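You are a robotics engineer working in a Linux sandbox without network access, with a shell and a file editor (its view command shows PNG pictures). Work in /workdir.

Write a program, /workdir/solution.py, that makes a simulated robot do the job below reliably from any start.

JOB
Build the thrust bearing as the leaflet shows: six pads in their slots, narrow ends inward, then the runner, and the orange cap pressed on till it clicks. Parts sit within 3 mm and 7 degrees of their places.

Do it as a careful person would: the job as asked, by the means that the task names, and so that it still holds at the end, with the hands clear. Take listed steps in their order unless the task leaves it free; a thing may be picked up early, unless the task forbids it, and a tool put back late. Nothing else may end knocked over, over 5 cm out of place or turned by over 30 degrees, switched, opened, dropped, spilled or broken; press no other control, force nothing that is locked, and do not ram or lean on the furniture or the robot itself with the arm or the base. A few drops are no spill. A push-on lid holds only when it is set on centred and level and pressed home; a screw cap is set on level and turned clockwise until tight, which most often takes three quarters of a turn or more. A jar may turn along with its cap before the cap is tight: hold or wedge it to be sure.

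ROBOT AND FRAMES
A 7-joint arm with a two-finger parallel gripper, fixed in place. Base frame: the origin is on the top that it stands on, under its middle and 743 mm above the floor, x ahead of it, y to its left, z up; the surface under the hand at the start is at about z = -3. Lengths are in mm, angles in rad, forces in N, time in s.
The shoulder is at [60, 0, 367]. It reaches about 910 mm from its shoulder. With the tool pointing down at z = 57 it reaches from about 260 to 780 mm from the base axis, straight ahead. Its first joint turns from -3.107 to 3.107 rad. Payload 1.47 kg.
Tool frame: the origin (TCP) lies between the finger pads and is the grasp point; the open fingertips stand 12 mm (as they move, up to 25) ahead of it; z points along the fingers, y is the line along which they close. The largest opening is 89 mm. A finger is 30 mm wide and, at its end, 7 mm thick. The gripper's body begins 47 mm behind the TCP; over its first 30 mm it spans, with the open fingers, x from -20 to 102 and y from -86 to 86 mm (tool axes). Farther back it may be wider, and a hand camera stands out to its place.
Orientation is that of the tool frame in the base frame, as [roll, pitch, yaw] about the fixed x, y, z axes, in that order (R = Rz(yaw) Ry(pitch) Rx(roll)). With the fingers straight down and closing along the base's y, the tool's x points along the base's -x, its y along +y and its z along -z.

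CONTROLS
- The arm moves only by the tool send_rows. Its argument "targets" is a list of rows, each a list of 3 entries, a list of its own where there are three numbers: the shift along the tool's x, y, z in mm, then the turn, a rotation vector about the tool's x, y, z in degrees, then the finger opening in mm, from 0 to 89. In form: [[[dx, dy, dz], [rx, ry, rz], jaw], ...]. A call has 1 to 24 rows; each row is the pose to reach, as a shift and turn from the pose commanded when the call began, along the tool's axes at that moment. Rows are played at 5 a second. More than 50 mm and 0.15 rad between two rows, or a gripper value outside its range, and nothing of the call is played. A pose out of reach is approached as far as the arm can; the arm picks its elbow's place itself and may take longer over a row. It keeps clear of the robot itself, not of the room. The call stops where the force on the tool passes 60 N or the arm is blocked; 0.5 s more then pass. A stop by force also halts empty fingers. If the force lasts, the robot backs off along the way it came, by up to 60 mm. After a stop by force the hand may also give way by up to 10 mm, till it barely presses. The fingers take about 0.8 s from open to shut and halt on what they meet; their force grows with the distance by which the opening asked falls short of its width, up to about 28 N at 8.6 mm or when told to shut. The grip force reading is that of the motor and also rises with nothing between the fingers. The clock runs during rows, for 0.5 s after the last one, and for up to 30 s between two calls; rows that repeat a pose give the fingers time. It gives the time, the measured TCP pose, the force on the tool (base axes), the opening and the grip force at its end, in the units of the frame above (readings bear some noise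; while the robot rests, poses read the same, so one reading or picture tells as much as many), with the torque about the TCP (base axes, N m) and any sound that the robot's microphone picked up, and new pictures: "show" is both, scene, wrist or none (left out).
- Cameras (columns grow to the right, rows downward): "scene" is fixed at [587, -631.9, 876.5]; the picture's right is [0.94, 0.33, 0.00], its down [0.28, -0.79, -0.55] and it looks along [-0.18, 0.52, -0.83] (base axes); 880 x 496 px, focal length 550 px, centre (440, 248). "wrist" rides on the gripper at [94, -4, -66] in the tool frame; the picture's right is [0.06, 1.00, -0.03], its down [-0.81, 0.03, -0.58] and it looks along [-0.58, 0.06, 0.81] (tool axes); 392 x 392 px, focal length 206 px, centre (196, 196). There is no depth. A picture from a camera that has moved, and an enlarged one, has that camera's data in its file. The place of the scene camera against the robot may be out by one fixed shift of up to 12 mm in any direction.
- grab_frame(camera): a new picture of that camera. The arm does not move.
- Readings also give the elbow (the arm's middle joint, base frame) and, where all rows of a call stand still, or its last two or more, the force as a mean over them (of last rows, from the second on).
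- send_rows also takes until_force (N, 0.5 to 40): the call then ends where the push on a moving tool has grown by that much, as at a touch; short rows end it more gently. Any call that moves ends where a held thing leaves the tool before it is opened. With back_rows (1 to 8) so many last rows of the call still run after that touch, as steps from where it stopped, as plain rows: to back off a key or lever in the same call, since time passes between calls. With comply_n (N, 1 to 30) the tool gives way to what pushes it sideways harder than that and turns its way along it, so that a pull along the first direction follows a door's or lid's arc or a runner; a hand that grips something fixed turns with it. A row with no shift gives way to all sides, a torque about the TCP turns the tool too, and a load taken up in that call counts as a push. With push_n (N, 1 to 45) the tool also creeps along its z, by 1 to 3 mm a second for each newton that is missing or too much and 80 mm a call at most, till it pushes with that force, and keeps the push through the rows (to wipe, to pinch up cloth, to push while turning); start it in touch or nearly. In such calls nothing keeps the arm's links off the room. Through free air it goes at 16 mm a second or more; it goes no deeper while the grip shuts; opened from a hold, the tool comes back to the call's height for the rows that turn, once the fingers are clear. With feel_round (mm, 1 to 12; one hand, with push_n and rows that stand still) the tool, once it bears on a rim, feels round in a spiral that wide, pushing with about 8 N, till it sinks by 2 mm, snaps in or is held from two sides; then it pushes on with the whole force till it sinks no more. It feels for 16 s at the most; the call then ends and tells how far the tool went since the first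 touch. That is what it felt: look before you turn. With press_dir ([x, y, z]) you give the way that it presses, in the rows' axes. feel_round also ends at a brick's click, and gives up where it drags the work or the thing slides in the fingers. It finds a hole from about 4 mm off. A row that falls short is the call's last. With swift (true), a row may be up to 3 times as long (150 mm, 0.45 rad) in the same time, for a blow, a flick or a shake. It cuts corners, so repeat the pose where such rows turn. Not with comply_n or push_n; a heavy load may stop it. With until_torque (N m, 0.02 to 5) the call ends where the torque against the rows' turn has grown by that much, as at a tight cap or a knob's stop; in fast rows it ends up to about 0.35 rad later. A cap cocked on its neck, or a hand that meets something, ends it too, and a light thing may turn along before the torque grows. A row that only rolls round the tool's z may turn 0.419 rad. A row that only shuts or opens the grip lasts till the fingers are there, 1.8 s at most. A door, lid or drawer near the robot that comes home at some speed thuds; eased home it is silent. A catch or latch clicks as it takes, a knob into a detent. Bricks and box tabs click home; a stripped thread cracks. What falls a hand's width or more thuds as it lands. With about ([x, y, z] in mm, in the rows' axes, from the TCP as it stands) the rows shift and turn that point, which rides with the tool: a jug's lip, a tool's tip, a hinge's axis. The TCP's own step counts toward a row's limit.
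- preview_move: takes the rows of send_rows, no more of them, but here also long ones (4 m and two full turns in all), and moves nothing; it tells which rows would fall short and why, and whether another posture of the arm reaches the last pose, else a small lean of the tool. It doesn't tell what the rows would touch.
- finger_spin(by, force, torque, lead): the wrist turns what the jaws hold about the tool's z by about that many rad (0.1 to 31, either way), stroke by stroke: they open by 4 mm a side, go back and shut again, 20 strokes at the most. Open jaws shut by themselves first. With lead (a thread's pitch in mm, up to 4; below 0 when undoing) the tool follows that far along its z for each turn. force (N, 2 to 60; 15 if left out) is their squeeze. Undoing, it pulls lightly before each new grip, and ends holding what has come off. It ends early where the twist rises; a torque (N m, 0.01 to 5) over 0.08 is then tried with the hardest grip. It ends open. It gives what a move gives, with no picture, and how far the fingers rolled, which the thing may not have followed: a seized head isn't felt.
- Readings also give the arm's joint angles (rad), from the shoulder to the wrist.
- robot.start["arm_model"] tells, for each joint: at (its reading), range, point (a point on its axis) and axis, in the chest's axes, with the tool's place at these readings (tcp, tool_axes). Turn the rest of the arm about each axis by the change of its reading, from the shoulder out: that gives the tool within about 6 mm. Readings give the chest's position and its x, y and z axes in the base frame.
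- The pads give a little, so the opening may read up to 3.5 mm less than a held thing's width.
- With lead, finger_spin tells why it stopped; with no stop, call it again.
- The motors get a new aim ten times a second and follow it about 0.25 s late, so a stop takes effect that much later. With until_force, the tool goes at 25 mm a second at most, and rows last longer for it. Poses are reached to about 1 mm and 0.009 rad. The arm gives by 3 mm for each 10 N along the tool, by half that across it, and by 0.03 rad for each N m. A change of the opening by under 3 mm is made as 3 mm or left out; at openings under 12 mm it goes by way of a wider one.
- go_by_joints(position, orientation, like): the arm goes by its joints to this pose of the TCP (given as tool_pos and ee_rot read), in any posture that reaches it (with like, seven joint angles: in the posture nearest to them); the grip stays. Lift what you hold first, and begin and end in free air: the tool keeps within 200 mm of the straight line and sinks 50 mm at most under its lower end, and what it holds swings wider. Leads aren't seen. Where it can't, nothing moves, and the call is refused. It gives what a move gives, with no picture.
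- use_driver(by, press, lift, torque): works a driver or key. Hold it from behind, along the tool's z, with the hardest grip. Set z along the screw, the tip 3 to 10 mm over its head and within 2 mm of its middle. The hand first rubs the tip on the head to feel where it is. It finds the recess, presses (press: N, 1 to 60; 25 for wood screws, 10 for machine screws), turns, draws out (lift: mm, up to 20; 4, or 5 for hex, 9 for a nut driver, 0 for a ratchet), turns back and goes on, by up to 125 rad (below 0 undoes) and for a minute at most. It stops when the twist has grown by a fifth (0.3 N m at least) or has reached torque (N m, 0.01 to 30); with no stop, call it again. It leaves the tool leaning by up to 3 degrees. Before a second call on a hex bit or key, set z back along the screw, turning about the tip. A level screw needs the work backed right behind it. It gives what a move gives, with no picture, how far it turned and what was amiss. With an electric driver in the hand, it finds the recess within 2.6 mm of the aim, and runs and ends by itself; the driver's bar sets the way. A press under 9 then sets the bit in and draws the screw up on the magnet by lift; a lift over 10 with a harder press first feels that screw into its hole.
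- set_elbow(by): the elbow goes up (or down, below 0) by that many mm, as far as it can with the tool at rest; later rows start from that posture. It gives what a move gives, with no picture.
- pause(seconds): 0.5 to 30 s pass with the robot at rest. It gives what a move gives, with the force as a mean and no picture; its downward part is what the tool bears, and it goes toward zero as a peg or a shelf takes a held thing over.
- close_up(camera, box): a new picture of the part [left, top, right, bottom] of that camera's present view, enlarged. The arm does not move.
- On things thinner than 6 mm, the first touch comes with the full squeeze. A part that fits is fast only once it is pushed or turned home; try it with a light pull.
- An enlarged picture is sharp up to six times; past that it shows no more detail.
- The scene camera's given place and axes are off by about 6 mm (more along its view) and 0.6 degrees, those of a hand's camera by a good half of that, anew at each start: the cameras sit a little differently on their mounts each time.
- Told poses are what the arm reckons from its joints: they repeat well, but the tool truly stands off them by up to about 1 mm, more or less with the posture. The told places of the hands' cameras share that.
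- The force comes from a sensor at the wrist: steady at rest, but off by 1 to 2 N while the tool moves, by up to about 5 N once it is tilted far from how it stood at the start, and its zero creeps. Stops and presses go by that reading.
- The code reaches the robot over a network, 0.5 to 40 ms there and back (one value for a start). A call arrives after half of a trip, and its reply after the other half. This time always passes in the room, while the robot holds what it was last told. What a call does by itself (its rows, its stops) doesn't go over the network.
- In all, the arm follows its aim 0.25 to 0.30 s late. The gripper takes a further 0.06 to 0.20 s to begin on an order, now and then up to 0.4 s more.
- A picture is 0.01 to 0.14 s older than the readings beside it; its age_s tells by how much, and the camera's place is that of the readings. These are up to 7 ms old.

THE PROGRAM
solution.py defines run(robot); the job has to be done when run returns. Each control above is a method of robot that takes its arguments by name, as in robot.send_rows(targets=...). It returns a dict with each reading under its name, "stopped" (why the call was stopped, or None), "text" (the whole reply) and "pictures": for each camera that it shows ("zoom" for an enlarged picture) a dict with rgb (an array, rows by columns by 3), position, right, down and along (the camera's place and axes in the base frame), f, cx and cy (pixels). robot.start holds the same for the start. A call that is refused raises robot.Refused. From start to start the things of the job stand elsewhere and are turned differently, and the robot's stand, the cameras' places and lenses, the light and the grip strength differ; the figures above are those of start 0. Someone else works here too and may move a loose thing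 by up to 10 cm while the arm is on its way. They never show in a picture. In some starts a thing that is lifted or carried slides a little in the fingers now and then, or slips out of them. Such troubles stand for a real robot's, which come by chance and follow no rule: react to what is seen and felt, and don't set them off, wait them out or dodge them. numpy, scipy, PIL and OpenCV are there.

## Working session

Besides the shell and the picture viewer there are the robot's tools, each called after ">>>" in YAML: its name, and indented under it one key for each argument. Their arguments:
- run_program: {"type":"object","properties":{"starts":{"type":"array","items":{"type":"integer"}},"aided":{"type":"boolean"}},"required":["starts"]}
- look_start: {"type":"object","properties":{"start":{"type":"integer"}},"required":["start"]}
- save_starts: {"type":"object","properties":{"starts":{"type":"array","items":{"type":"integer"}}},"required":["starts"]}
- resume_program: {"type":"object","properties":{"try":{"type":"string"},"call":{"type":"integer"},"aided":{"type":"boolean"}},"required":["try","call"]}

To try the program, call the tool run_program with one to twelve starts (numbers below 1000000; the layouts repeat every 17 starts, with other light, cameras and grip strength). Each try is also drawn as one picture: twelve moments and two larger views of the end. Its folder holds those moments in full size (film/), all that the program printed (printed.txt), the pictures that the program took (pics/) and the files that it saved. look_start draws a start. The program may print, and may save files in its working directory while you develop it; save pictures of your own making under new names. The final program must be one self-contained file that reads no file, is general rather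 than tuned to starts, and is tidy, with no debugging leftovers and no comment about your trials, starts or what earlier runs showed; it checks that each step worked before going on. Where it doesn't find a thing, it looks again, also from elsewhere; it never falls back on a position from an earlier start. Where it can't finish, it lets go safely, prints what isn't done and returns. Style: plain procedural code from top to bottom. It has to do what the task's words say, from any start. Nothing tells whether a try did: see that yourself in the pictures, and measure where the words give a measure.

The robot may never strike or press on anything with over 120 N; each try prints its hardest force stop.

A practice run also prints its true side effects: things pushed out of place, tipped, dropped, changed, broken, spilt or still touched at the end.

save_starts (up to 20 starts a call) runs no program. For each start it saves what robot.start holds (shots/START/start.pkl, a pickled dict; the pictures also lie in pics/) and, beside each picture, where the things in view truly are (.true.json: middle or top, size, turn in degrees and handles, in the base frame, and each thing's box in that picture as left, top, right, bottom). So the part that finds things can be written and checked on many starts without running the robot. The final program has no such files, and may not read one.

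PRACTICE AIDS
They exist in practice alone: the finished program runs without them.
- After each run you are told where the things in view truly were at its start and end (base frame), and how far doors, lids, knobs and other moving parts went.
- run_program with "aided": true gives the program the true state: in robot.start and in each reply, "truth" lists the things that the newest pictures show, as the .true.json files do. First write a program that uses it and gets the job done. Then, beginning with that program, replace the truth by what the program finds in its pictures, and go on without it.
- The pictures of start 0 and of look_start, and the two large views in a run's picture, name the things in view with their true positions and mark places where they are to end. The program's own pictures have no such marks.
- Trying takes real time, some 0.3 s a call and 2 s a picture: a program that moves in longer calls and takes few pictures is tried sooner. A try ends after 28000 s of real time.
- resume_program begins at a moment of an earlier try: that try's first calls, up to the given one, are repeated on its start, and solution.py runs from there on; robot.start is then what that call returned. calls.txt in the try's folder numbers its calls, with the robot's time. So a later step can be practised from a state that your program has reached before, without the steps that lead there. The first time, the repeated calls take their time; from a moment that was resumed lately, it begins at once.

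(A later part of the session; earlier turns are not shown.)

```bash
cd /workdir && wc -l dev/src/*.py && cat dev/src/10_head.py dev/src/20_shapes.py
```

```text
  108 dev/src/10_head.py
  164 dev/src/20_shapes.py
  253 dev/src/30_vision.py
  216 dev/src/40_arm.py
  162 dev/src/50_start.py
  264 dev/src/60_survey.py
  178 dev/src/70_plan.py
  201 dev/src/80_handle.py
   83 dev/src/90_run.py
 1629 total
"""Builds the thrust bearing: three pads, the three between them, the runner, the cap.

Things are found roughly by colour and exactly by fitting their edges in enlarged
wrist pictures. A part that lies badly is set upright on the mat and taken anew.
Each part is measured again in the fingers, and once more in its seat.

Poses are 4 x 4 matrices in the base frame, in mm. All that is known is kept in one
dict, w. Parts are drawn at a nominal size and scaled to the measured carrier.
"""
import itertools

import cv2
import numpy as np
from numpy.linalg import inv, norm
from scipy import ndimage
from scipy.optimize import least_squares
from scipy.spatial import ConvexHull
from scipy.spatial.transform import Rotation

UP = np.array([0.0, 0.0, 1.0])
DEG = np.pi / 180

# Nominal sizes. The carrier's origin is the middle of its slotted face; a pad's is
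# the root of its tab, with x toward the wide end; the runner's and the cap's are
# the middles of their undersides.
FACE_HEIGHT, DISC_RADIUS, FOOT_RADIUS, SLOT_RADIUS = 28.4, 58.8, 67.0, 41.6
POST_RADIUS, SHOULDER_HEIGHT, NUB_RADIUS, POST_HEIGHT = 9.1, 48.7, 6.1, 59.9
PAD_OUTLINE = [(-14.2, 9.65), (11.2, 20.8), (13.9, 7.8)]
PAD_TOP = [(-13.55, 9.1), (10.7, 19.8), (13.2, 7.6)]
PAD_HEIGHT, TAB_DEPTH = 14.3, 9.1
RUNNER_RADIUS, RUNNER_DISC, HUB_RADIUS, RUNNER_HEIGHT = 55.8, 10.9, 18.3, 33.2
CAP_RADIUS, CAP_HEIGHT = 14.2, 16.1
BOARD_HALF, BOARD_HEIGHT, RAIL_HALF, RAIL_TOP = (86.0, 101.5), 10.5, (17.1, 2.5), 20.2
GROOVES, RAIL_OFFSET = list(itertools.product((-42.5, 42.5), (-65.0, 0.0, 65.0))), 6.55
LEAFLET_WIDTH, LEAFLET_LEAN, LEAFLET_HEIGHT = 420.0, 155.0, 265.0

# How far the fingers open beyond a part's width to take it and to let it go, and how far
# short of it they are told to shut; how far above its seat a part begins to enter.
GRIP_SPREAD, TIGHT_SPREAD, RELEASE_SPREAD, SQUEEZE = 8.0, 4.0, 4.5, 11.0
LEAST_GAP = 0.8
LEADS = dict(pad=TAB_DEPTH, runner=POST_HEIGHT - PAD_HEIGHT, cap=POST_HEIGHT - SHOULDER_HEIGHT)

# Stiffness for fitting a thing that can only slide and turn on the bench.
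ON_BENCH = np.diag([0.02, 0.02, 1e5, 1e5, 1e5, 0.02])


# ---------------------------------------------------------------- geometry

def unit(v):
    return v / np.maximum(norm(v, axis=-1, keepdims=True), 1e-12)


def turn(vector):
    return cv2.Rodrigues(np.array(vector, float))[0]


def turn_vector(R):
    return Rotation.from_matrix(R).as_rotvec()


def swing(a, b):
    """The smallest rotation that takes direction a to direction b."""
    return Rotation.align_vectors([b], [a])[0].as_matrix()


def frame(R=np.eye(3), p=(0, 0, 0)):
    T = np.eye(4)
    T[:3, :3], T[:3, 3] = R, p
    return T


def shifted(T, by):
    return frame(T[:3, :3], T[:3, 3] + by)


def apply(T, points):
    return points @ T[:3, :3].T + T[:3, 3]


def heading(angle):
    return np.array([np.cos(angle), np.sin(angle), 0.0])


def bearing(v):
    return np.arctan2(v[1], v[0])


def wrap(angle, period=2 * np.pi):
    return (angle + period / 2) % period - period / 2


def angle_between(a, b):
    return np.arccos(np.clip(unit(a) @ unit(b), -1, 1))


def apart(A, B):
    """Distance and angle between two poses."""
    return norm(A[:3, 3] - B[:3, 3]), norm(turn_vector(A[:3, :3].T @ B[:3, :3]))


def ramp(x, low, high):
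    return np.clip((x - low) / (high - low), 0, 1)


def lattice(xs, ys, zs):
    return np.stack(np.meshgrid(xs, ys, zs, indexing='ij'), -1).reshape(-1, 3).astype(float)


# ---------------------------------------------------------------- shapes
# A convex solid is a stack of rings of corners; a shape is a set of such solids
# with sample points along their edges.

def mirrored(half, z):
    """A ring from the corners of its half at positive y."""
    return [(x, -y, z) for x, y in half] + [(x, y, z) for x, y in half[::-1]]


def oblong(x, y, z):
    return mirrored([(-x, y), (x, y)], z)


def turned(*profile):
    """A round solid from (radius, height) pairs."""
    count = 48 if profile[0][0] > 30 else 24
    circle = np.array([heading(2 * np.pi * k / count) for k in range(count)])
    return np.array([circle * r / np.cos(np.pi / count) + z * UP for r, z in profile])


def solids_of(kind, scale):
    if kind == 'pad':
        solids = [[mirrored(PAD_OUTLINE, 0), mirrored(PAD_OUTLINE, PAD_HEIGHT - 0.8),
                   mirrored(PAD_TOP, PAD_HEIGHT)],
                  [oblong(5.0, 1.35, -TAB_DEPTH), oblong(7.15, 3.0, 2.9 - TAB_DEPTH),
                   oblong(7.15, 3.0, 0)]]
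    elif kind == 'runner':
        solids = [turned((RUNNER_RADIUS, 0), (RUNNER_RADIUS, 5.5)),
                  turned((RUNNER_RADIUS, 5.5), (RUNNER_RADIUS, RUNNER_DISC - 0.8),
                         (RUNNER_RADIUS - 0.8, RUNNER_DISC)),
                  turned((HUB_RADIUS, RUNNER_DISC), (HUB_RADIUS, RUNNER_HEIGHT - 1),
                         (HUB_RADIUS - 1, RUNNER_HEIGHT)),
                  turned((9.5, RUNNER_HEIGHT - 1), (9.5, RUNNER_HEIGHT))]
    elif kind == 'cap':
        solids = [turned((CAP_RADIUS, 0), (CAP_RADIUS, CAP_HEIGHT - 1.5),
                         (CAP_RADIUS - 1.5, CAP_HEIGHT)),
                  turned((NUB_RADIUS + 0.3, 0), (NUB_RADIUS + 0.3, 1))]
    elif kind == 'rails':
        rail = np.array([oblong(*RAIL_HALF, BOARD_HEIGHT), oblong(*RAIL_HALF, RAIL_TOP)])
        solids = [rail + [x, y + side * RAIL_OFFSET, 0] for x, y in GROOVES for side in (-1, 1)]
    else:
        slot = np.array([oblong(7.35, 3.27, -1), oblong(7.35, 3.27, 0)]) + [SLOT_RADIUS, 0, 0]
        solids = [turned((DISC_RADIUS, -12), (DISC_RADIUS, -1), (DISC_RADIUS - 1, 0)),
                  turned((POST_RADIUS, 0), (POST_RADIUS, SHOULDER_HEIGHT - 1.3),
                         (POST_RADIUS - 1.3, SHOULDER_HEIGHT)),
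                  turned((NUB_RADIUS, SHOULDER_HEIGHT), (NUB_RADIUS, POST_HEIGHT - 1.4),
                         (NUB_RADIUS - 1.4, POST_HEIGHT))]
        solids += [slot @ turn(UP * k * np.pi / 3).T for k in range(6)]
    return [np.array(solid, float) * scale for solid in solids]


def shape_of(solids, spacing):
    """Edge samples (place, direction, length, both faces) and each solid's planes."""
    edges, planes = [], []
    for rings in solids:
        ahead = np.roll(rings, -1, 1)
        walls = unit(np.cross(ahead[:-1] - rings[:-1], rings[1:] - rings[:-1]))
        top = unit(np.cross(rings[0, 1] - rings[0, 0], rings[0, 2] - rings[0, 1]))
        lid = np.broadcast_to(top, rings[:1].shape)
        faces = np.concatenate([-lid, walls, lid])
        for group in ((rings, ahead, faces[:-1], faces[1:]),
                      (rings[:-1], rings[1:], np.roll(walls, 1, 1), walls)):
            edges.append(np.stack(group).reshape(4, -1, 3))
        normals = np.vstack([walls.reshape(-1, 3), -top, top])
        anchors = np.vstack([rings[:-1].reshape(-1, 3), rings[0, 0], rings[-1, 0]])
        planes.append((normals, (normals * anchors).sum(1)))
    a, b, left, right = np.concatenate(edges, 1)
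    length = norm(b - a, axis=1)
    counts = np.maximum(1, np.round(length / spacing)).astype(int) * (length > 1.3)
    index = np.repeat(np.arange(len(a)), counts)
    share = np.concatenate([(np.arange(n) + 0.5) / max(n, 1) for n in counts])
    corners = np.vstack([rings.reshape(-1, 3) for rings in solids])
    middle = (corners.min(0) + corners.max(0)) / 2
    return dict(points=a[index] + (b - a)[index] * share[:, None], along=unit(b - a)[index],
                length=length[index] / counts[index], left=left[index], right=right[index],
                planes=planes, corners=corners, middle=middle,
                radius=norm(corners - middle, axis=1).max())


def shown_edges(shape, eye):
    """Numbers of the samples on creases and outlines that are seen from eye."""
    rays = eye - shape['points']
    left, right = (rays * shape['left']).sum(1) > 0, (rays * shape['right']).sum(1) > 0
    crease = (shape['left'] * shape['right']).sum(1) < 0.8
    shown = np.flatnonzero((left != right) | (left & crease))
    for normals, offsets in shape['planes']:
        rate = rays[shown] @ normals.T + 1e-9
        crossing = (offsets - 0.15 - shape['points'][shown] @ normals.T) / rate
        enters, leaves = np.where(rate < 0, crossing, 0), np.where(rate > 0, crossing, 1)
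        shown = shown[enters.max(1) >= leaves.min(1)]
    return shown


def skin_of(shape, spacing):
    """Points all over a shape's surface."""
    low, high = shape['corners'].min(0), shape['corners'].max(0)
    grid = lattice(*[np.arange(a + 0.1, b, spacing) for a, b in zip(low, high)])
    skin = [shape['points'], shape['corners']]
    for normals, offsets in shape['planes']:
        height = grid @ normals.T - offsets
        depth = -height.max(1)
        lifted = grid + normals[height.argmax(1)] * depth[:, None]
        skin.append(lifted[(depth >= 0) & (depth < spacing)])
    return np.vstack(skin)


def rests_of(kind, shape):
    """The rotations, but for a turn about the vertical, in which a part can lie."""
    if kind != 'pad':
        tilts = dict(cap=(0, 25, 90, 155, 180), runner=(0, 10, 22))[kind]
        return [turn([0, tilt * DEG, 0]) for tilt in tilts]
    hull = ConvexHull(shape['corners'])
    mass = shape['middle'] + [1.5, 0, 4.0]
    downs = []
    for plane in hull.equations:
        foot = mass - plane[:3] * (plane[:3] @ mass + plane[3])
        stable = (hull.equations @ np.append(foot, 1)).max() < 0.01
        if stable and all(plane[:3] @ other < 0.997 for other in downs):
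            downs.append(plane[:3])
    return [swing(down, -UP) for down in downs]


def tip_reach(jaw):
    """How far the fingertips stand ahead of the TCP; they ride on 55 mm links."""
    return np.sqrt(55 ** 2 - (jaw / 2 - 9) ** 2) - 30


def hand_boxes(narrow, wide):
    """Boxes (low and high corner, tool frame) round the hand between two openings."""
    a, b, tip = narrow / 2, wide / 2, max(tip_reach(narrow), tip_reach(wide))
    finger = np.array([[(-15, a, tip - 38), (15, b + 6.5, tip)],
                       [(-7.5, a, tip - 38), (7.5, b + 12.5, tip - 6)],
                       [(-15, a, tip - 50), (15, b + 20, tip - 37)],
                       [(-11, a, tip - 90), (11, b + 47, tip - 46)]])
    body = [[(-24, -48, -75), (27, 48, -37)], [(-56, -52, -240), (40, 52, -66)],
            [(55, -22, -100), (112, 22, -45)], [(20, -10, -125), (75, 10, -68)]]
    return np.concatenate([finger, np.sort(finger * [1, -1, 1], axis=1), body])


def boxes_round(solids):
    return np.array([(solid.min((0, 1)), solid.max((0, 1))) for solid in solids])


def box_corners(boxes):
    picks = np.array(list(itertools.product((0, 1), repeat=3)))
    return boxes[:, picks, np.arange(3)].reshape(-1, 3)


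def box_gap(boxes, tool, balls):
    """Least distance from the hand's boxes to balls given as x, y, z, radius."""
    local = ((balls[:, :3] - tool[:3, 3]) @ tool[:3, :3]).astype(np.float32)
    near = (np.abs(local[:, :2]) - balls[:, 3:] < 135).all(1) & (local[:, 2] - balls[:, 3] < 55)
    if not near.any():
        return 30.0
    local = local[near, None]
    beyond = np.maximum(boxes[:, 0] - local, local - boxes[:, 1])
    gaps = norm(np.maximum(beyond, 0), axis=2) + np.minimum(beyond.max(2), 0)
    return min(30.0, (gaps.min(1) - balls[near, 3]).min())


def balls_at(points, radius):
    return np.column_stack([points, np.full(len(points), radius)])
```

```bash
cd /workdir && cat dev/src/70_plan.py
```

```text
# ---------------------------------------------------------------- choosing grips

def pinches_of(kind):
    """The ways to pinch a part: closing direction, the patch halfway between the fingers, width, cost."""
    steps = np.linspace(-1, 1, 9)
    if kind != 'pad':
        low, high, radius = dict(cap=(0, CAP_HEIGHT - 1.5, CAP_RADIUS),
                                 runner=(RUNNER_DISC, RUNNER_HEIGHT, HUB_RADIUS))[kind]
        axis = lattice([0], [0], np.linspace(low, high, 9))
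        return [(heading(yaw * DEG), axis, 2 * radius, 0) for yaw in range(0, 180, 15)]
    inner, corner, outer = [np.array([x, y, PAD_HEIGHT / 2]) for x, y in PAD_OUTLINE]
    edge = lattice([0], [0], steps * (PAD_HEIGHT / 2 - 0.5))
    end = lattice([(inner[0] + outer[0]) / 2], steps * outer[1], edge[:, 2] + PAD_HEIGHT / 2)
    normal = np.cross(UP, unit(corner - inner))
    across = 2 * corner[1] * normal[1]
    slant = edge + corner * [1, -1, 1] + normal * across / 2
    tab = lattice(5 * steps, [0], [(PAD_HEIGHT - TAB_DEPTH) / 2])
    return [(heading(np.pi / 2), edge + corner * [1, 0, 1], 2 * corner[1], 0),
            (heading(0), end, outer[0] - inner[0], 0),
            (normal, slant, across, 0.5), (normal * [1, -1, 1], slant * [1, -1, 1], across, 0.5),
            (UP, tab, PAD_HEIGHT + TAB_DEPTH, 1.5)]


def grips_of(kind, scale):
    """Tool poses in a part's frame, with the width held and a cost for a poor purchase."""
    tools, widths, costs = [], [], []
    for closing, patch, width, cost in pinches_of(kind):
        patch, width = patch * scale, width * scale
        middle = patch.mean(0)
        flat = np.linalg.matrix_rank(patch - middle, 0.01) == 2
        approach = -UP if abs(closing[2]) < 0.5 else heading(0)
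        asides = [0, 4.5, -4.5, 8, -8] + [10.5, -10.5, 13, -13, 16, -16] * (kind != 'runner')
        tips = lattice(asides, [0], np.array([7, 4.5, 2.5, 0, -3]) * scale)
        angles = range(-30, 31, 5) if kind == 'runner' else range(0, 360, 5)
        for angle, y in itertools.product(angles, (closing, -closing)):
            z = turn(closing * angle * DEG) @ approach
            R = np.column_stack([np.cross(y, z), y, z])
            from_tip = (patch - middle) @ R - tips[:, None]
            covered = ramp(np.minimum(15 - np.abs(from_tip[..., 0]), -from_tip[..., 2]), 1, 3.5).mean(1)
            covered = np.sqrt(covered) if flat else covered
            for tip, share in zip(tips[covered > 0.38], covered[covered > 0.38]):
                tools.append(frame(R, middle + R @ (tip - tip_reach(width) * UP)))
                widths.append(width)
                costs.append(cost + 4 * (1 - share) ** 2 + (tip[0] / 14) ** 2)
    return dict(tool=np.array(tools), width=np.array(widths), cost=np.array(costs))


def lean_cost(w, pose, tools, widths):
    """The cost of the slant of these grips on a part; infinite where the hand would meet the bench."""
    heights = pose[2] @ tools
    costs = (np.arccos(np.clip(-heights[:, 2], -1, 1)) / (40 * DEG)) ** 2
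    for width in np.unique(widths):
        same = np.flatnonzero((widths == width) & (costs < 3))
        corners = box_corners(hand_boxes(width, width + RELEASE_SPREAD))
        lowest = (heights[same, :3] @ corners.T).min(1) + heights[same, 3]
        costs[same[lowest < w['floor'] + LEAST_GAP]] = np.inf
    return np.where(costs < 3, costs, np.inf)


def backed(tool, distance=32):
    return tool @ frame(p=[0, 0, -distance])


def things_near(w, place, but):
    """Points on the boards, the carrier and the other parts that a hand at a place could meet."""
    foot = [FOOT_RADIUS * heading(a) - 14 * UP for a in np.arange(0, 6.28, 0.06)]
    carrier = np.vstack([w['shapes']['carrier']['skin'], np.array(foot) * w['scale']])
    points = np.vstack([w['boards'], apply(w['carrier'], carrier)] + [
        apply(part['pose'], w['shapes'][part['kind']]['skin']) for part in w['loose'] if part is not but])
    distance = norm(points - place, axis=1)
    return np.vstack([balls_at(points[distance < 55], 0),
                      balls_at(points[(distance >= 55) & (distance < 190)][::7], 4)])


def stance_cost(w, tool, width, spread, things, limit=np.inf):
    """How tight a tool pose is for gripping or letting go; infinite if it can't be had within the limit."""
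    boxes, cost = hand_boxes(width, width + spread), 0
    for back in (0, 14, 32):
        gap = hand_gap(w, boxes, backed(tool, back), things) if cost < limit else 0
        if gap < LEAST_GAP:
            return np.inf
        cost = max(cost, max(0, 3.5 - gap) ** 2 / 2)
    way = [tool, backed(tool), raised(w, backed(tool))]
    room = min(box_gap(boxes, T, w['room']) for T in way + [shifted(tool, 14 * UP)])
    cost += 2 * max(0, 1 - room / 20) ** 2
    if room < 2 or cost >= limit:
        return np.inf
    for T in way:
        joints = posture(w, T)
        if joints is None or arm_gap(w, joints, w['room']) < 0:
            return np.inf
    return cost


def best_move(w, part, goals, limit, spread=GRIP_SPREAD):
    """The cheapest grip, if any is under the limit, that takes a part to one of the goal poses."""
    tools, widths, costs = w['grips'][part['kind']].values()
    costs = costs + lean_cost(w, part['pose'], tools, widths)
    leans = {}
    for goal in goals:
        if goal[2].round(3).tobytes() not in leans:
            leans[goal[2].round(3).tobytes()] = lean_cost(w, goal, tools, widths)
    bounds = costs + [leans[goal[2].round(3).tobytes()] for goal in goals]
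    here = things_near(w, middle_of(w, part), part)
    there = [things_near(w, goal[:3, 3], part) for goal in goals]
    best = None
    for k in np.argsort(bounds.min(0)):
        if bounds[:, k].min() >= limit:
            break
        tool = part['pose'] @ tools[k]
        taking = stance_cost(w, tool, widths[k], spread, here, limit - bounds[:, k].min())
        if np.isinf(taking):
            continue
        taking += 2 * sum(far < 12 and off < 0.4 for far, off in (apart(tool, bad) for bad in w['failed']))
        for j in np.argsort([apart(tool, goal @ tools[k])[1] for goal in goals]):
            cost = bounds[j, k] + taking
            if cost < limit:
                cost += stance_cost(w, goals[j] @ tools[k], widths[k], RELEASE_SPREAD, there[j], limit - cost)
            if cost < limit:
                limit = 0.85 * cost - 0.1
                best = dict(part=part, grip=tools[k], width=widths[k], spread=spread, goal=goals[j], cost=cost)
    return best


def free_spot(w, part):
    """The place on the mat with the most room round it, within easy reach."""
    places = plan_grid(w['middle'], 360, 30, w['floor']).reshape(-1, 3)
    things = [w['boards'][::20], w['room'][::5, :3]]
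    things += [[middle_of(w, other)] for other in w['loose'] if other is not part]
    room = norm((places[:, None] - np.vstack(things))[..., :2], axis=2).min(1)
    room = np.minimum(room, norm(places - w['carrier'][:3, 3], axis=1) - 70)
    reach = norm((places - w['shoulder'])[:, :2], axis=1)
    score = np.minimum(room, 150) - np.abs(reach - 490) / 3 - 5 * (beyond_mat(w, places) + 110).clip(0)
    return places[score.argmax()]


def layovers(w, part):
    """Sets of poses on the free mat in which to take a part anew, each with the cost still to come."""
    shape, spot = w['shapes'][part['kind']], free_spot(w, part)
    rests = rests_of(part['kind'], shape)
    on_edge = [R for R in rests if abs(R[2, 2]) < 0.02 and (R[2, 0] > 0 or part['kind'] == 'cap')]
    tipping = [R @ turn(UP * angle * DEG) for R in on_edge for angle in (-25, 25)]
    sets = [(3, [np.eye(3)]), (14, on_edge), (22, tipping), (30, [R for R in rests if R[2, 2] < -0.99]),
            (40, [part['pose'][:3, :3]])]
    return [(cost, [frame(R, spot - (shape['corners'] @ R[2]).min() * UP) for R in spun(rotations, 30)])
            for cost, rotations in sets if rotations]


def leads_on(w, part, pose, to_come):
    """Whether a part laid in that pose could be taken on to a more useful one."""
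    later = dict(w, loose=[other for other in w['loose'] if other is not part])
    better = [poses for cost, poses in layovers(w, part) if cost < to_come]
    return not better or any(best_move(later, dict(part, pose=pose), poses, 8) for poses in better)


def plan(w, seats, spread):
    """The best move of a loose part into one of the seats, or else to a layover."""
    kind = seats[0]['kind']
    parts = [part for part in w['loose'] if part['kind'] == kind]
    parts.sort(key=lambda part: -part['pose'][2, 2])
    turns = [np.eye(3)] if kind == 'pad' else spun([np.eye(3)], 30)
    goals = [w['carrier'] @ seat['pose'] @ frame(R) for seat in seats for R in turns]
    options = [(0, goals, part) for part in parts]
    options += [(*layover, part) for part in parts for layover in layovers(w, part)]
    best, limit = None, np.inf
    for to_come, poses, part in sorted(options, key=lambda option: option[0]):
        move = to_come < limit and best_move(w, part, poses, limit - to_come, spread)
        while move and not leads_on(w, part, move['goal'], to_come):
            poses = [pose for pose in poses if pose is not move['goal']]
            move = poses and best_move(w, part, poses, limit - to_come, spread)
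        if move:
            best, limit = dict(move, seat=None), to_come + 0.85 * move['cost'] - 0.1
            if poses is goals:
                best['goal'] = inv(w['carrier']) @ move['goal']
                best['seat'] = min(seats, key=lambda seat: apart(seat['pose'], best['goal'])[0])
    return best
```

```bash
cd /workdir && cat dev/src/80_handle.py dev/src/90_run.py
```

```text
# ---------------------------------------------------------------- handling

def rise(w, back=0):
    """Draws the hand back along the fingers, then lifts it to travelling height."""
    if back:
        glide(w, backed(w['tool'], back), 6)
    glide(w, raised(w, w['tool']), 12)


def still_held(w):
    return -4 < w['reading']['gripper_width'] - w['held']['width'] < 1.5


def refit(w, part):
    """Measures a part again from where the hand is. False if it is no longer there."""
    shape = w['shapes'][part['kind']]
    view = close_view(w, middle_of(w, part), shape['radius'] + 8)
    pose = fit(part['views'] + [view], shape, part['pose'])
    if support([view], shape, pose)[0] < 0.45:
        return False
    part.update(pose=pose, views=part['views'][-3:] + [view])
    return True


def reach_for(w, part, grip):
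    """Brings the open fingers round a part, measuring it again on the way. True if they got there."""
    if not travel(w, raised(w, backed(part['pose'] @ grip))) or not refit(w, part):
        return False
    if not glide(w, backed(part['pose'] @ grip), 5, until_force=5) or not refit(w, part):
        return False
    return all(glide(w, backed(part['pose'] @ grip, back), 4, until_force=5) for back in (20, 0))


def pick(w, move):
    """Takes a part up. True if it came away in the fingers."""
    part, grip, width = move['part'], move['grip'], move['width']
    set_jaw(w, width + move['spread'])
    if reach_for(w, part, grip):
        set_jaw(w, width - SQUEEZE)
        start = w['tool']
        w['held'] = dict(kind=part['kind'], grip=inv(start) @ part['pose'], width=width)
        if still_held(w) and glide(w, shifted(start, 14 * UP), 4, until_force=10):
            forget(w, part)
            rise(w, 18)
            return True
        if still_held(w):
            glide(w, start, 4, until_force=15)
        w['held'] = None
        set_jaw(w, width + move['spread'])
    w['failed'].append(part['pose'] @ grip)
    rise(w, 25)
    return False


def measure_held(w):
    """Finds how the part sits in the fingers, in case it slid. False if it is not seen there."""
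    held = w['held']
    shape = w['shapes'][held['kind']]
    if not still_held(w):
        return False
    view = close_view(w, apply(w['tool'] @ held['grip'], shape['middle']), shape['radius'] + 8)
    view['screens'][1] = (inv(w['tool']) @ w['carrier'], boxes_round(solids_of('carrier', w['scale'])[1:3]))
    corners = apply(held['grip'], shape['corners'])
    pinch = frame(p=corners[np.abs(np.abs(corners[:, 1]) - held['width'] / 2).argsort()[:8]].mean(0))
    slides = itertools.product((0, 4, -4), (0, 4, -4, 8), range(-60, 61, 10))
    best = (0, None)
    for aside, ahead, angle in sorted(slides, key=norm):
        slide = pinch @ frame(turn([0, angle * DEG, 0]), [aside, 0, ahead]) @ inv(pinch)
        pose = fit([view], shape, w['tool'] @ slide @ held['grip'], hold=np.eye(6) * 0.5)
        share = support([view], shape, pose)[0]
        if share > best[0] + 0.05:
            best = (share, pose)
        if best[0] > 0.8:
            break
    if best[0] > 0.52:
        held['grip'] = inv(w['tool']) @ best[1]
    return best[0] > 0.52


def refit_carrier(w, views):
    """Measures the carrier again from where the hand is. False if it is no longer there."""
    shape = w['shapes']['carrier']
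    views.append(close_view(w, w['carrier'][:3, 3], 64 * w['scale']))
    pose = fit(views, shape, w['carrier'], hold=ON_BENCH)
    share, length = support(views[-1:], shape, pose)
    if share > 0.45 and length > 80:
        w['carrier'] = pose
    return share > 0.45 or length <= 80


def tool_for(w, move):
    """The tool pose that brings the held part to the move's goal."""
    goal = w['carrier'] @ move['goal'] if move['seat'] else move['goal']
    return goal @ inv(w['held']['grip'])


def lower(w, move, force):
    """Brings the held part over its goal and down till it bears. Gives the height left, or None."""
    held, views = w['held'], []
    lead = LEADS[held['kind']] * w['scale'] + 5 if move['seat'] else 8
    boxes = hand_boxes(held['width'], held['width'] + 3)
    if not go_to_any(w, [raised(w, tool_for(w, move))], 0):
        return None
    for stride in (5, 2):
        if not measure_held(w):
            return None
        if move['seat'] and not refit_carrier(w, views):
            find_carrier(w)
            return None
        tool = tool_for(w, move)
        gap = hand_gap(w, boxes, tool, things_near(w, apply(tool, 20 * UP), None))
        if gap < -0.5 or apart(w['tool'], tool)[1] > 10 * DEG:
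            return None
        if not glide(w, shifted(tool, lead * UP), stride, until_force=5):
            return None
    glide(w, shifted(tool, -(3 + force) * UP), 2.5, until_force=force)
    return w['tool'][2, 3] - tool[2, 3] if w['reading']['stopped'] and still_held(w) else None


def let_go(w):
    """Opens a little and leaves. Gives the part as it should now lie."""
    held, w['held'] = w['held'], None
    part = dict(kind=held['kind'], pose=w['tool'] @ held['grip'], views=[])
    set_jaw(w, held['width'] + RELEASE_SPREAD)
    rise(w, 22)
    return part


def ways_down(w, move):
    """The planned way to set the held part on the free mat, then any others that the hand can go."""
    if not move['seat']:
        yield move
    for _, poses in layovers(w, dict(w['held'], pose=w['tool'] @ w['held']['grip'])):
        things = things_near(w, poses[0][:3, 3], None)
        tools = [pose @ inv(w['held']['grip']) for pose in poses]
        costs = [stance_cost(w, tool, w['held']['width'], 2, things) + 0.1 * apart(w['tool'], tool)[1]
                 for tool in tools]
        yield from (dict(seat=None, goal=poses[k]) for k in np.argsort(costs)[:2] if np.isfinite(costs[k]))


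def lay_down(w, move):
    """Sets the held part on the free mat; in the last resort just as it hangs, by touch."""
    for way in ways_down(w, move):
        if not still_held(w) or lower(w, way, 4) is not None:
            break
        rise(w)
    else:
        offset = free_spot(w, None) - (w['tool'] @ w['held']['grip'])[:3, 3]
        travel(w, raised(w, shifted(w['tool'], offset)))
        glide(w, shifted(w['tool'], (w['floor'] - w['tool'][2, 3]) * UP), 5, until_force=4)
    if still_held(w):
        w['loose'].append(let_go(w))
        look_again(w, w['loose'][-1])


def insert(w, move):
    """Lowers the held part into its seat and lets go. True if it went in."""
    for _ in range(4):
        left = lower(w, move, 8)
        if left is not None and -2.5 < left < (10.2 * w['scale'] if move['seat']['kind'] == 'cap' else 2):
            let_go(w)
            return True
        rise(w)
        if not still_held(w):
            break
    return False


def press_cap(w, seat):
    """Presses on the cap's middle with shut fingers and listens for the click."""
    set_jaw(w, 0)
    height = seat['pose'][2, 3] + CAP_HEIGHT * w['scale'] + tip_reach(0)
    yaws = bearing(w['tool'][:3, 0]) + np.array([0, 45, -45, 90, -90, 135, -135, 180]) * DEG
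    if go_to_any(w, [frame(pointing_down(yaw), w['carrier'][:3, 3] + (height + 25) * UP) for yaw in yaws]):
        if refit_carrier(w, []):
            glide(w, frame(w['tool'][:3, :3], w['carrier'][:3, 3] + (height - 8) * UP), 3, until_force=6)
            sounds = [w['reading'].get('heard')]
            if abs(w['tool'][2, 3] - w['carrier'][2, 3] - height - 4) < 8:
                note(w, w['robot'].send_rows(targets=rows_to(w, [w['tool']] * 15, 0), push_n=45))
                sounds.append(w['reading'].get('heard'))
            w['clicked'] |= any(word in str(sounds) for word in ('click', 'snap'))
            glide(w, shifted(w['tool'], 45 * UP), 5)


def sits_well(w, seat, views):
    shape = w['shapes'][seat['kind']]
    pose = fit(views, shape, w['carrier'] @ seat['pose'], hold=np.eye(6) * 0.5)
    return support(views, shape, pose)[0] > 0.45 and in_seat(w, seat, pose)


def check_seat(w, seat):
    """Looks whether the seat's part sits right; if that is in doubt, finds out how it lies."""
    mark(w, seat, True)
    views = []
    if not (refit_carrier(w, views) and sits_well(w, seat, views)):
        views = find_carrier(w)
        if not (views and sits_well(w, seat, views)):
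            mark(w, seat, False)
            search_carrier(w, seat['kind'])


# ---------------------------------------------------------------- the job

def get_ready(w):
    pictures = w['robot'].start['pictures']
    for angle in (0, -60, -60, -60, 0):
        if first_look(w, pictures):
            break
        glide(w, w['tool'] @ frame(turn(UP * angle * DEG * np.sign(w['arm']['at'][6]))), show='both')
        pictures = w['reading']['pictures']
    else:
        return False
    w['room'] = room_balls(w)
    if not lower_elbow(w) or not any(calibrate(w) for _ in range(4)):
        return False
    scale = w['scale']
    for k in range(6):
        pose = frame(turn(UP * k * np.pi / 3)) @ frame(p=[SLOT_RADIUS * scale, 0, 0])
        w['seats'].append(dict(kind='pad', step=k % 2, pose=pose, done=False))
    w['seats'].append(dict(kind='runner', step=2, pose=frame(p=PAD_HEIGHT * scale * UP), done=False))
    w['seats'].append(dict(kind='cap', step=3, pose=frame(p=SHOULDER_HEIGHT * scale * UP), done=False))
    for kind in ('pad', 'runner', 'cap', 'carrier', 'rails'):
        model(w, kind)
    w['grips'] = {kind: grips_of(kind, scale) for kind in ('pad', 'runner', 'cap')}
    return True


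def next_seats(w):
    """The open seats of the leaflet's first unfinished step."""
    todo = [seat for seat in w['seats'] if not seat['done']]
    return [seat for seat in todo if seat['step'] == min(other['step'] for other in todo)]


def inspect(w, kind):
    """Checks from several sides that the seated parts of a kind all still sit right."""
    views = find_carrier(w)
    for seat in w['seats']:
        if seat['kind'] == kind and views and not sits_well(w, seat, views):
            check_seat(w, seat)


def make_move(w, move):
    if not pick(w, move):
        look_again(w, move['part'])
    elif move['seat'] and insert(w, move):
        for attempt in range(3 if move['seat']['kind'] == 'cap' else 0):
            if not w['clicked'] and (attempt == 0 or find_carrier(w)):
                press_cap(w, move['seat'])
        check_seat(w, move['seat'])
    else:
        lay_down(w, move)
    w['held'] = None


def build(w):
    setbacks, lost = 0, 0
    for _ in range(45):
        below = dict(runner='pad', cap='runner').get(next_seats(w)[0]['kind']) if next_seats(w) else 'cap'
        if below:
            inspect(w, below)
        if not next_seats(w) or setbacks > 4:
            return
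        kind = next_seats(w)[0]['kind']
        if missing(w, kind) > lost:
            set_jaw(w, 89)
            survey(w, kind)
            lost = missing(w, kind)
        seats = next_seats(w)
        move = seats and (plan(w, seats, GRIP_SPREAD) or plan(w, seats, TIGHT_SPREAD))
        if move:
            make_move(w, move)
        elif seats:
            w['loose'], lost, setbacks = [], 0, setbacks + 1


def run(robot):
    w = new_world(robot)
    if not get_ready(w):
        print('Nothing is done: the carrier could not be found and measured.')
        return
    build(w)
    travel(w, w['rest'])
    todo = [seat['kind'] for seat in w['seats'] if not seat['done']]
    print('Not in place: ' + ', '.join(todo) + '.' if todo else 'The bearing is built.')
```

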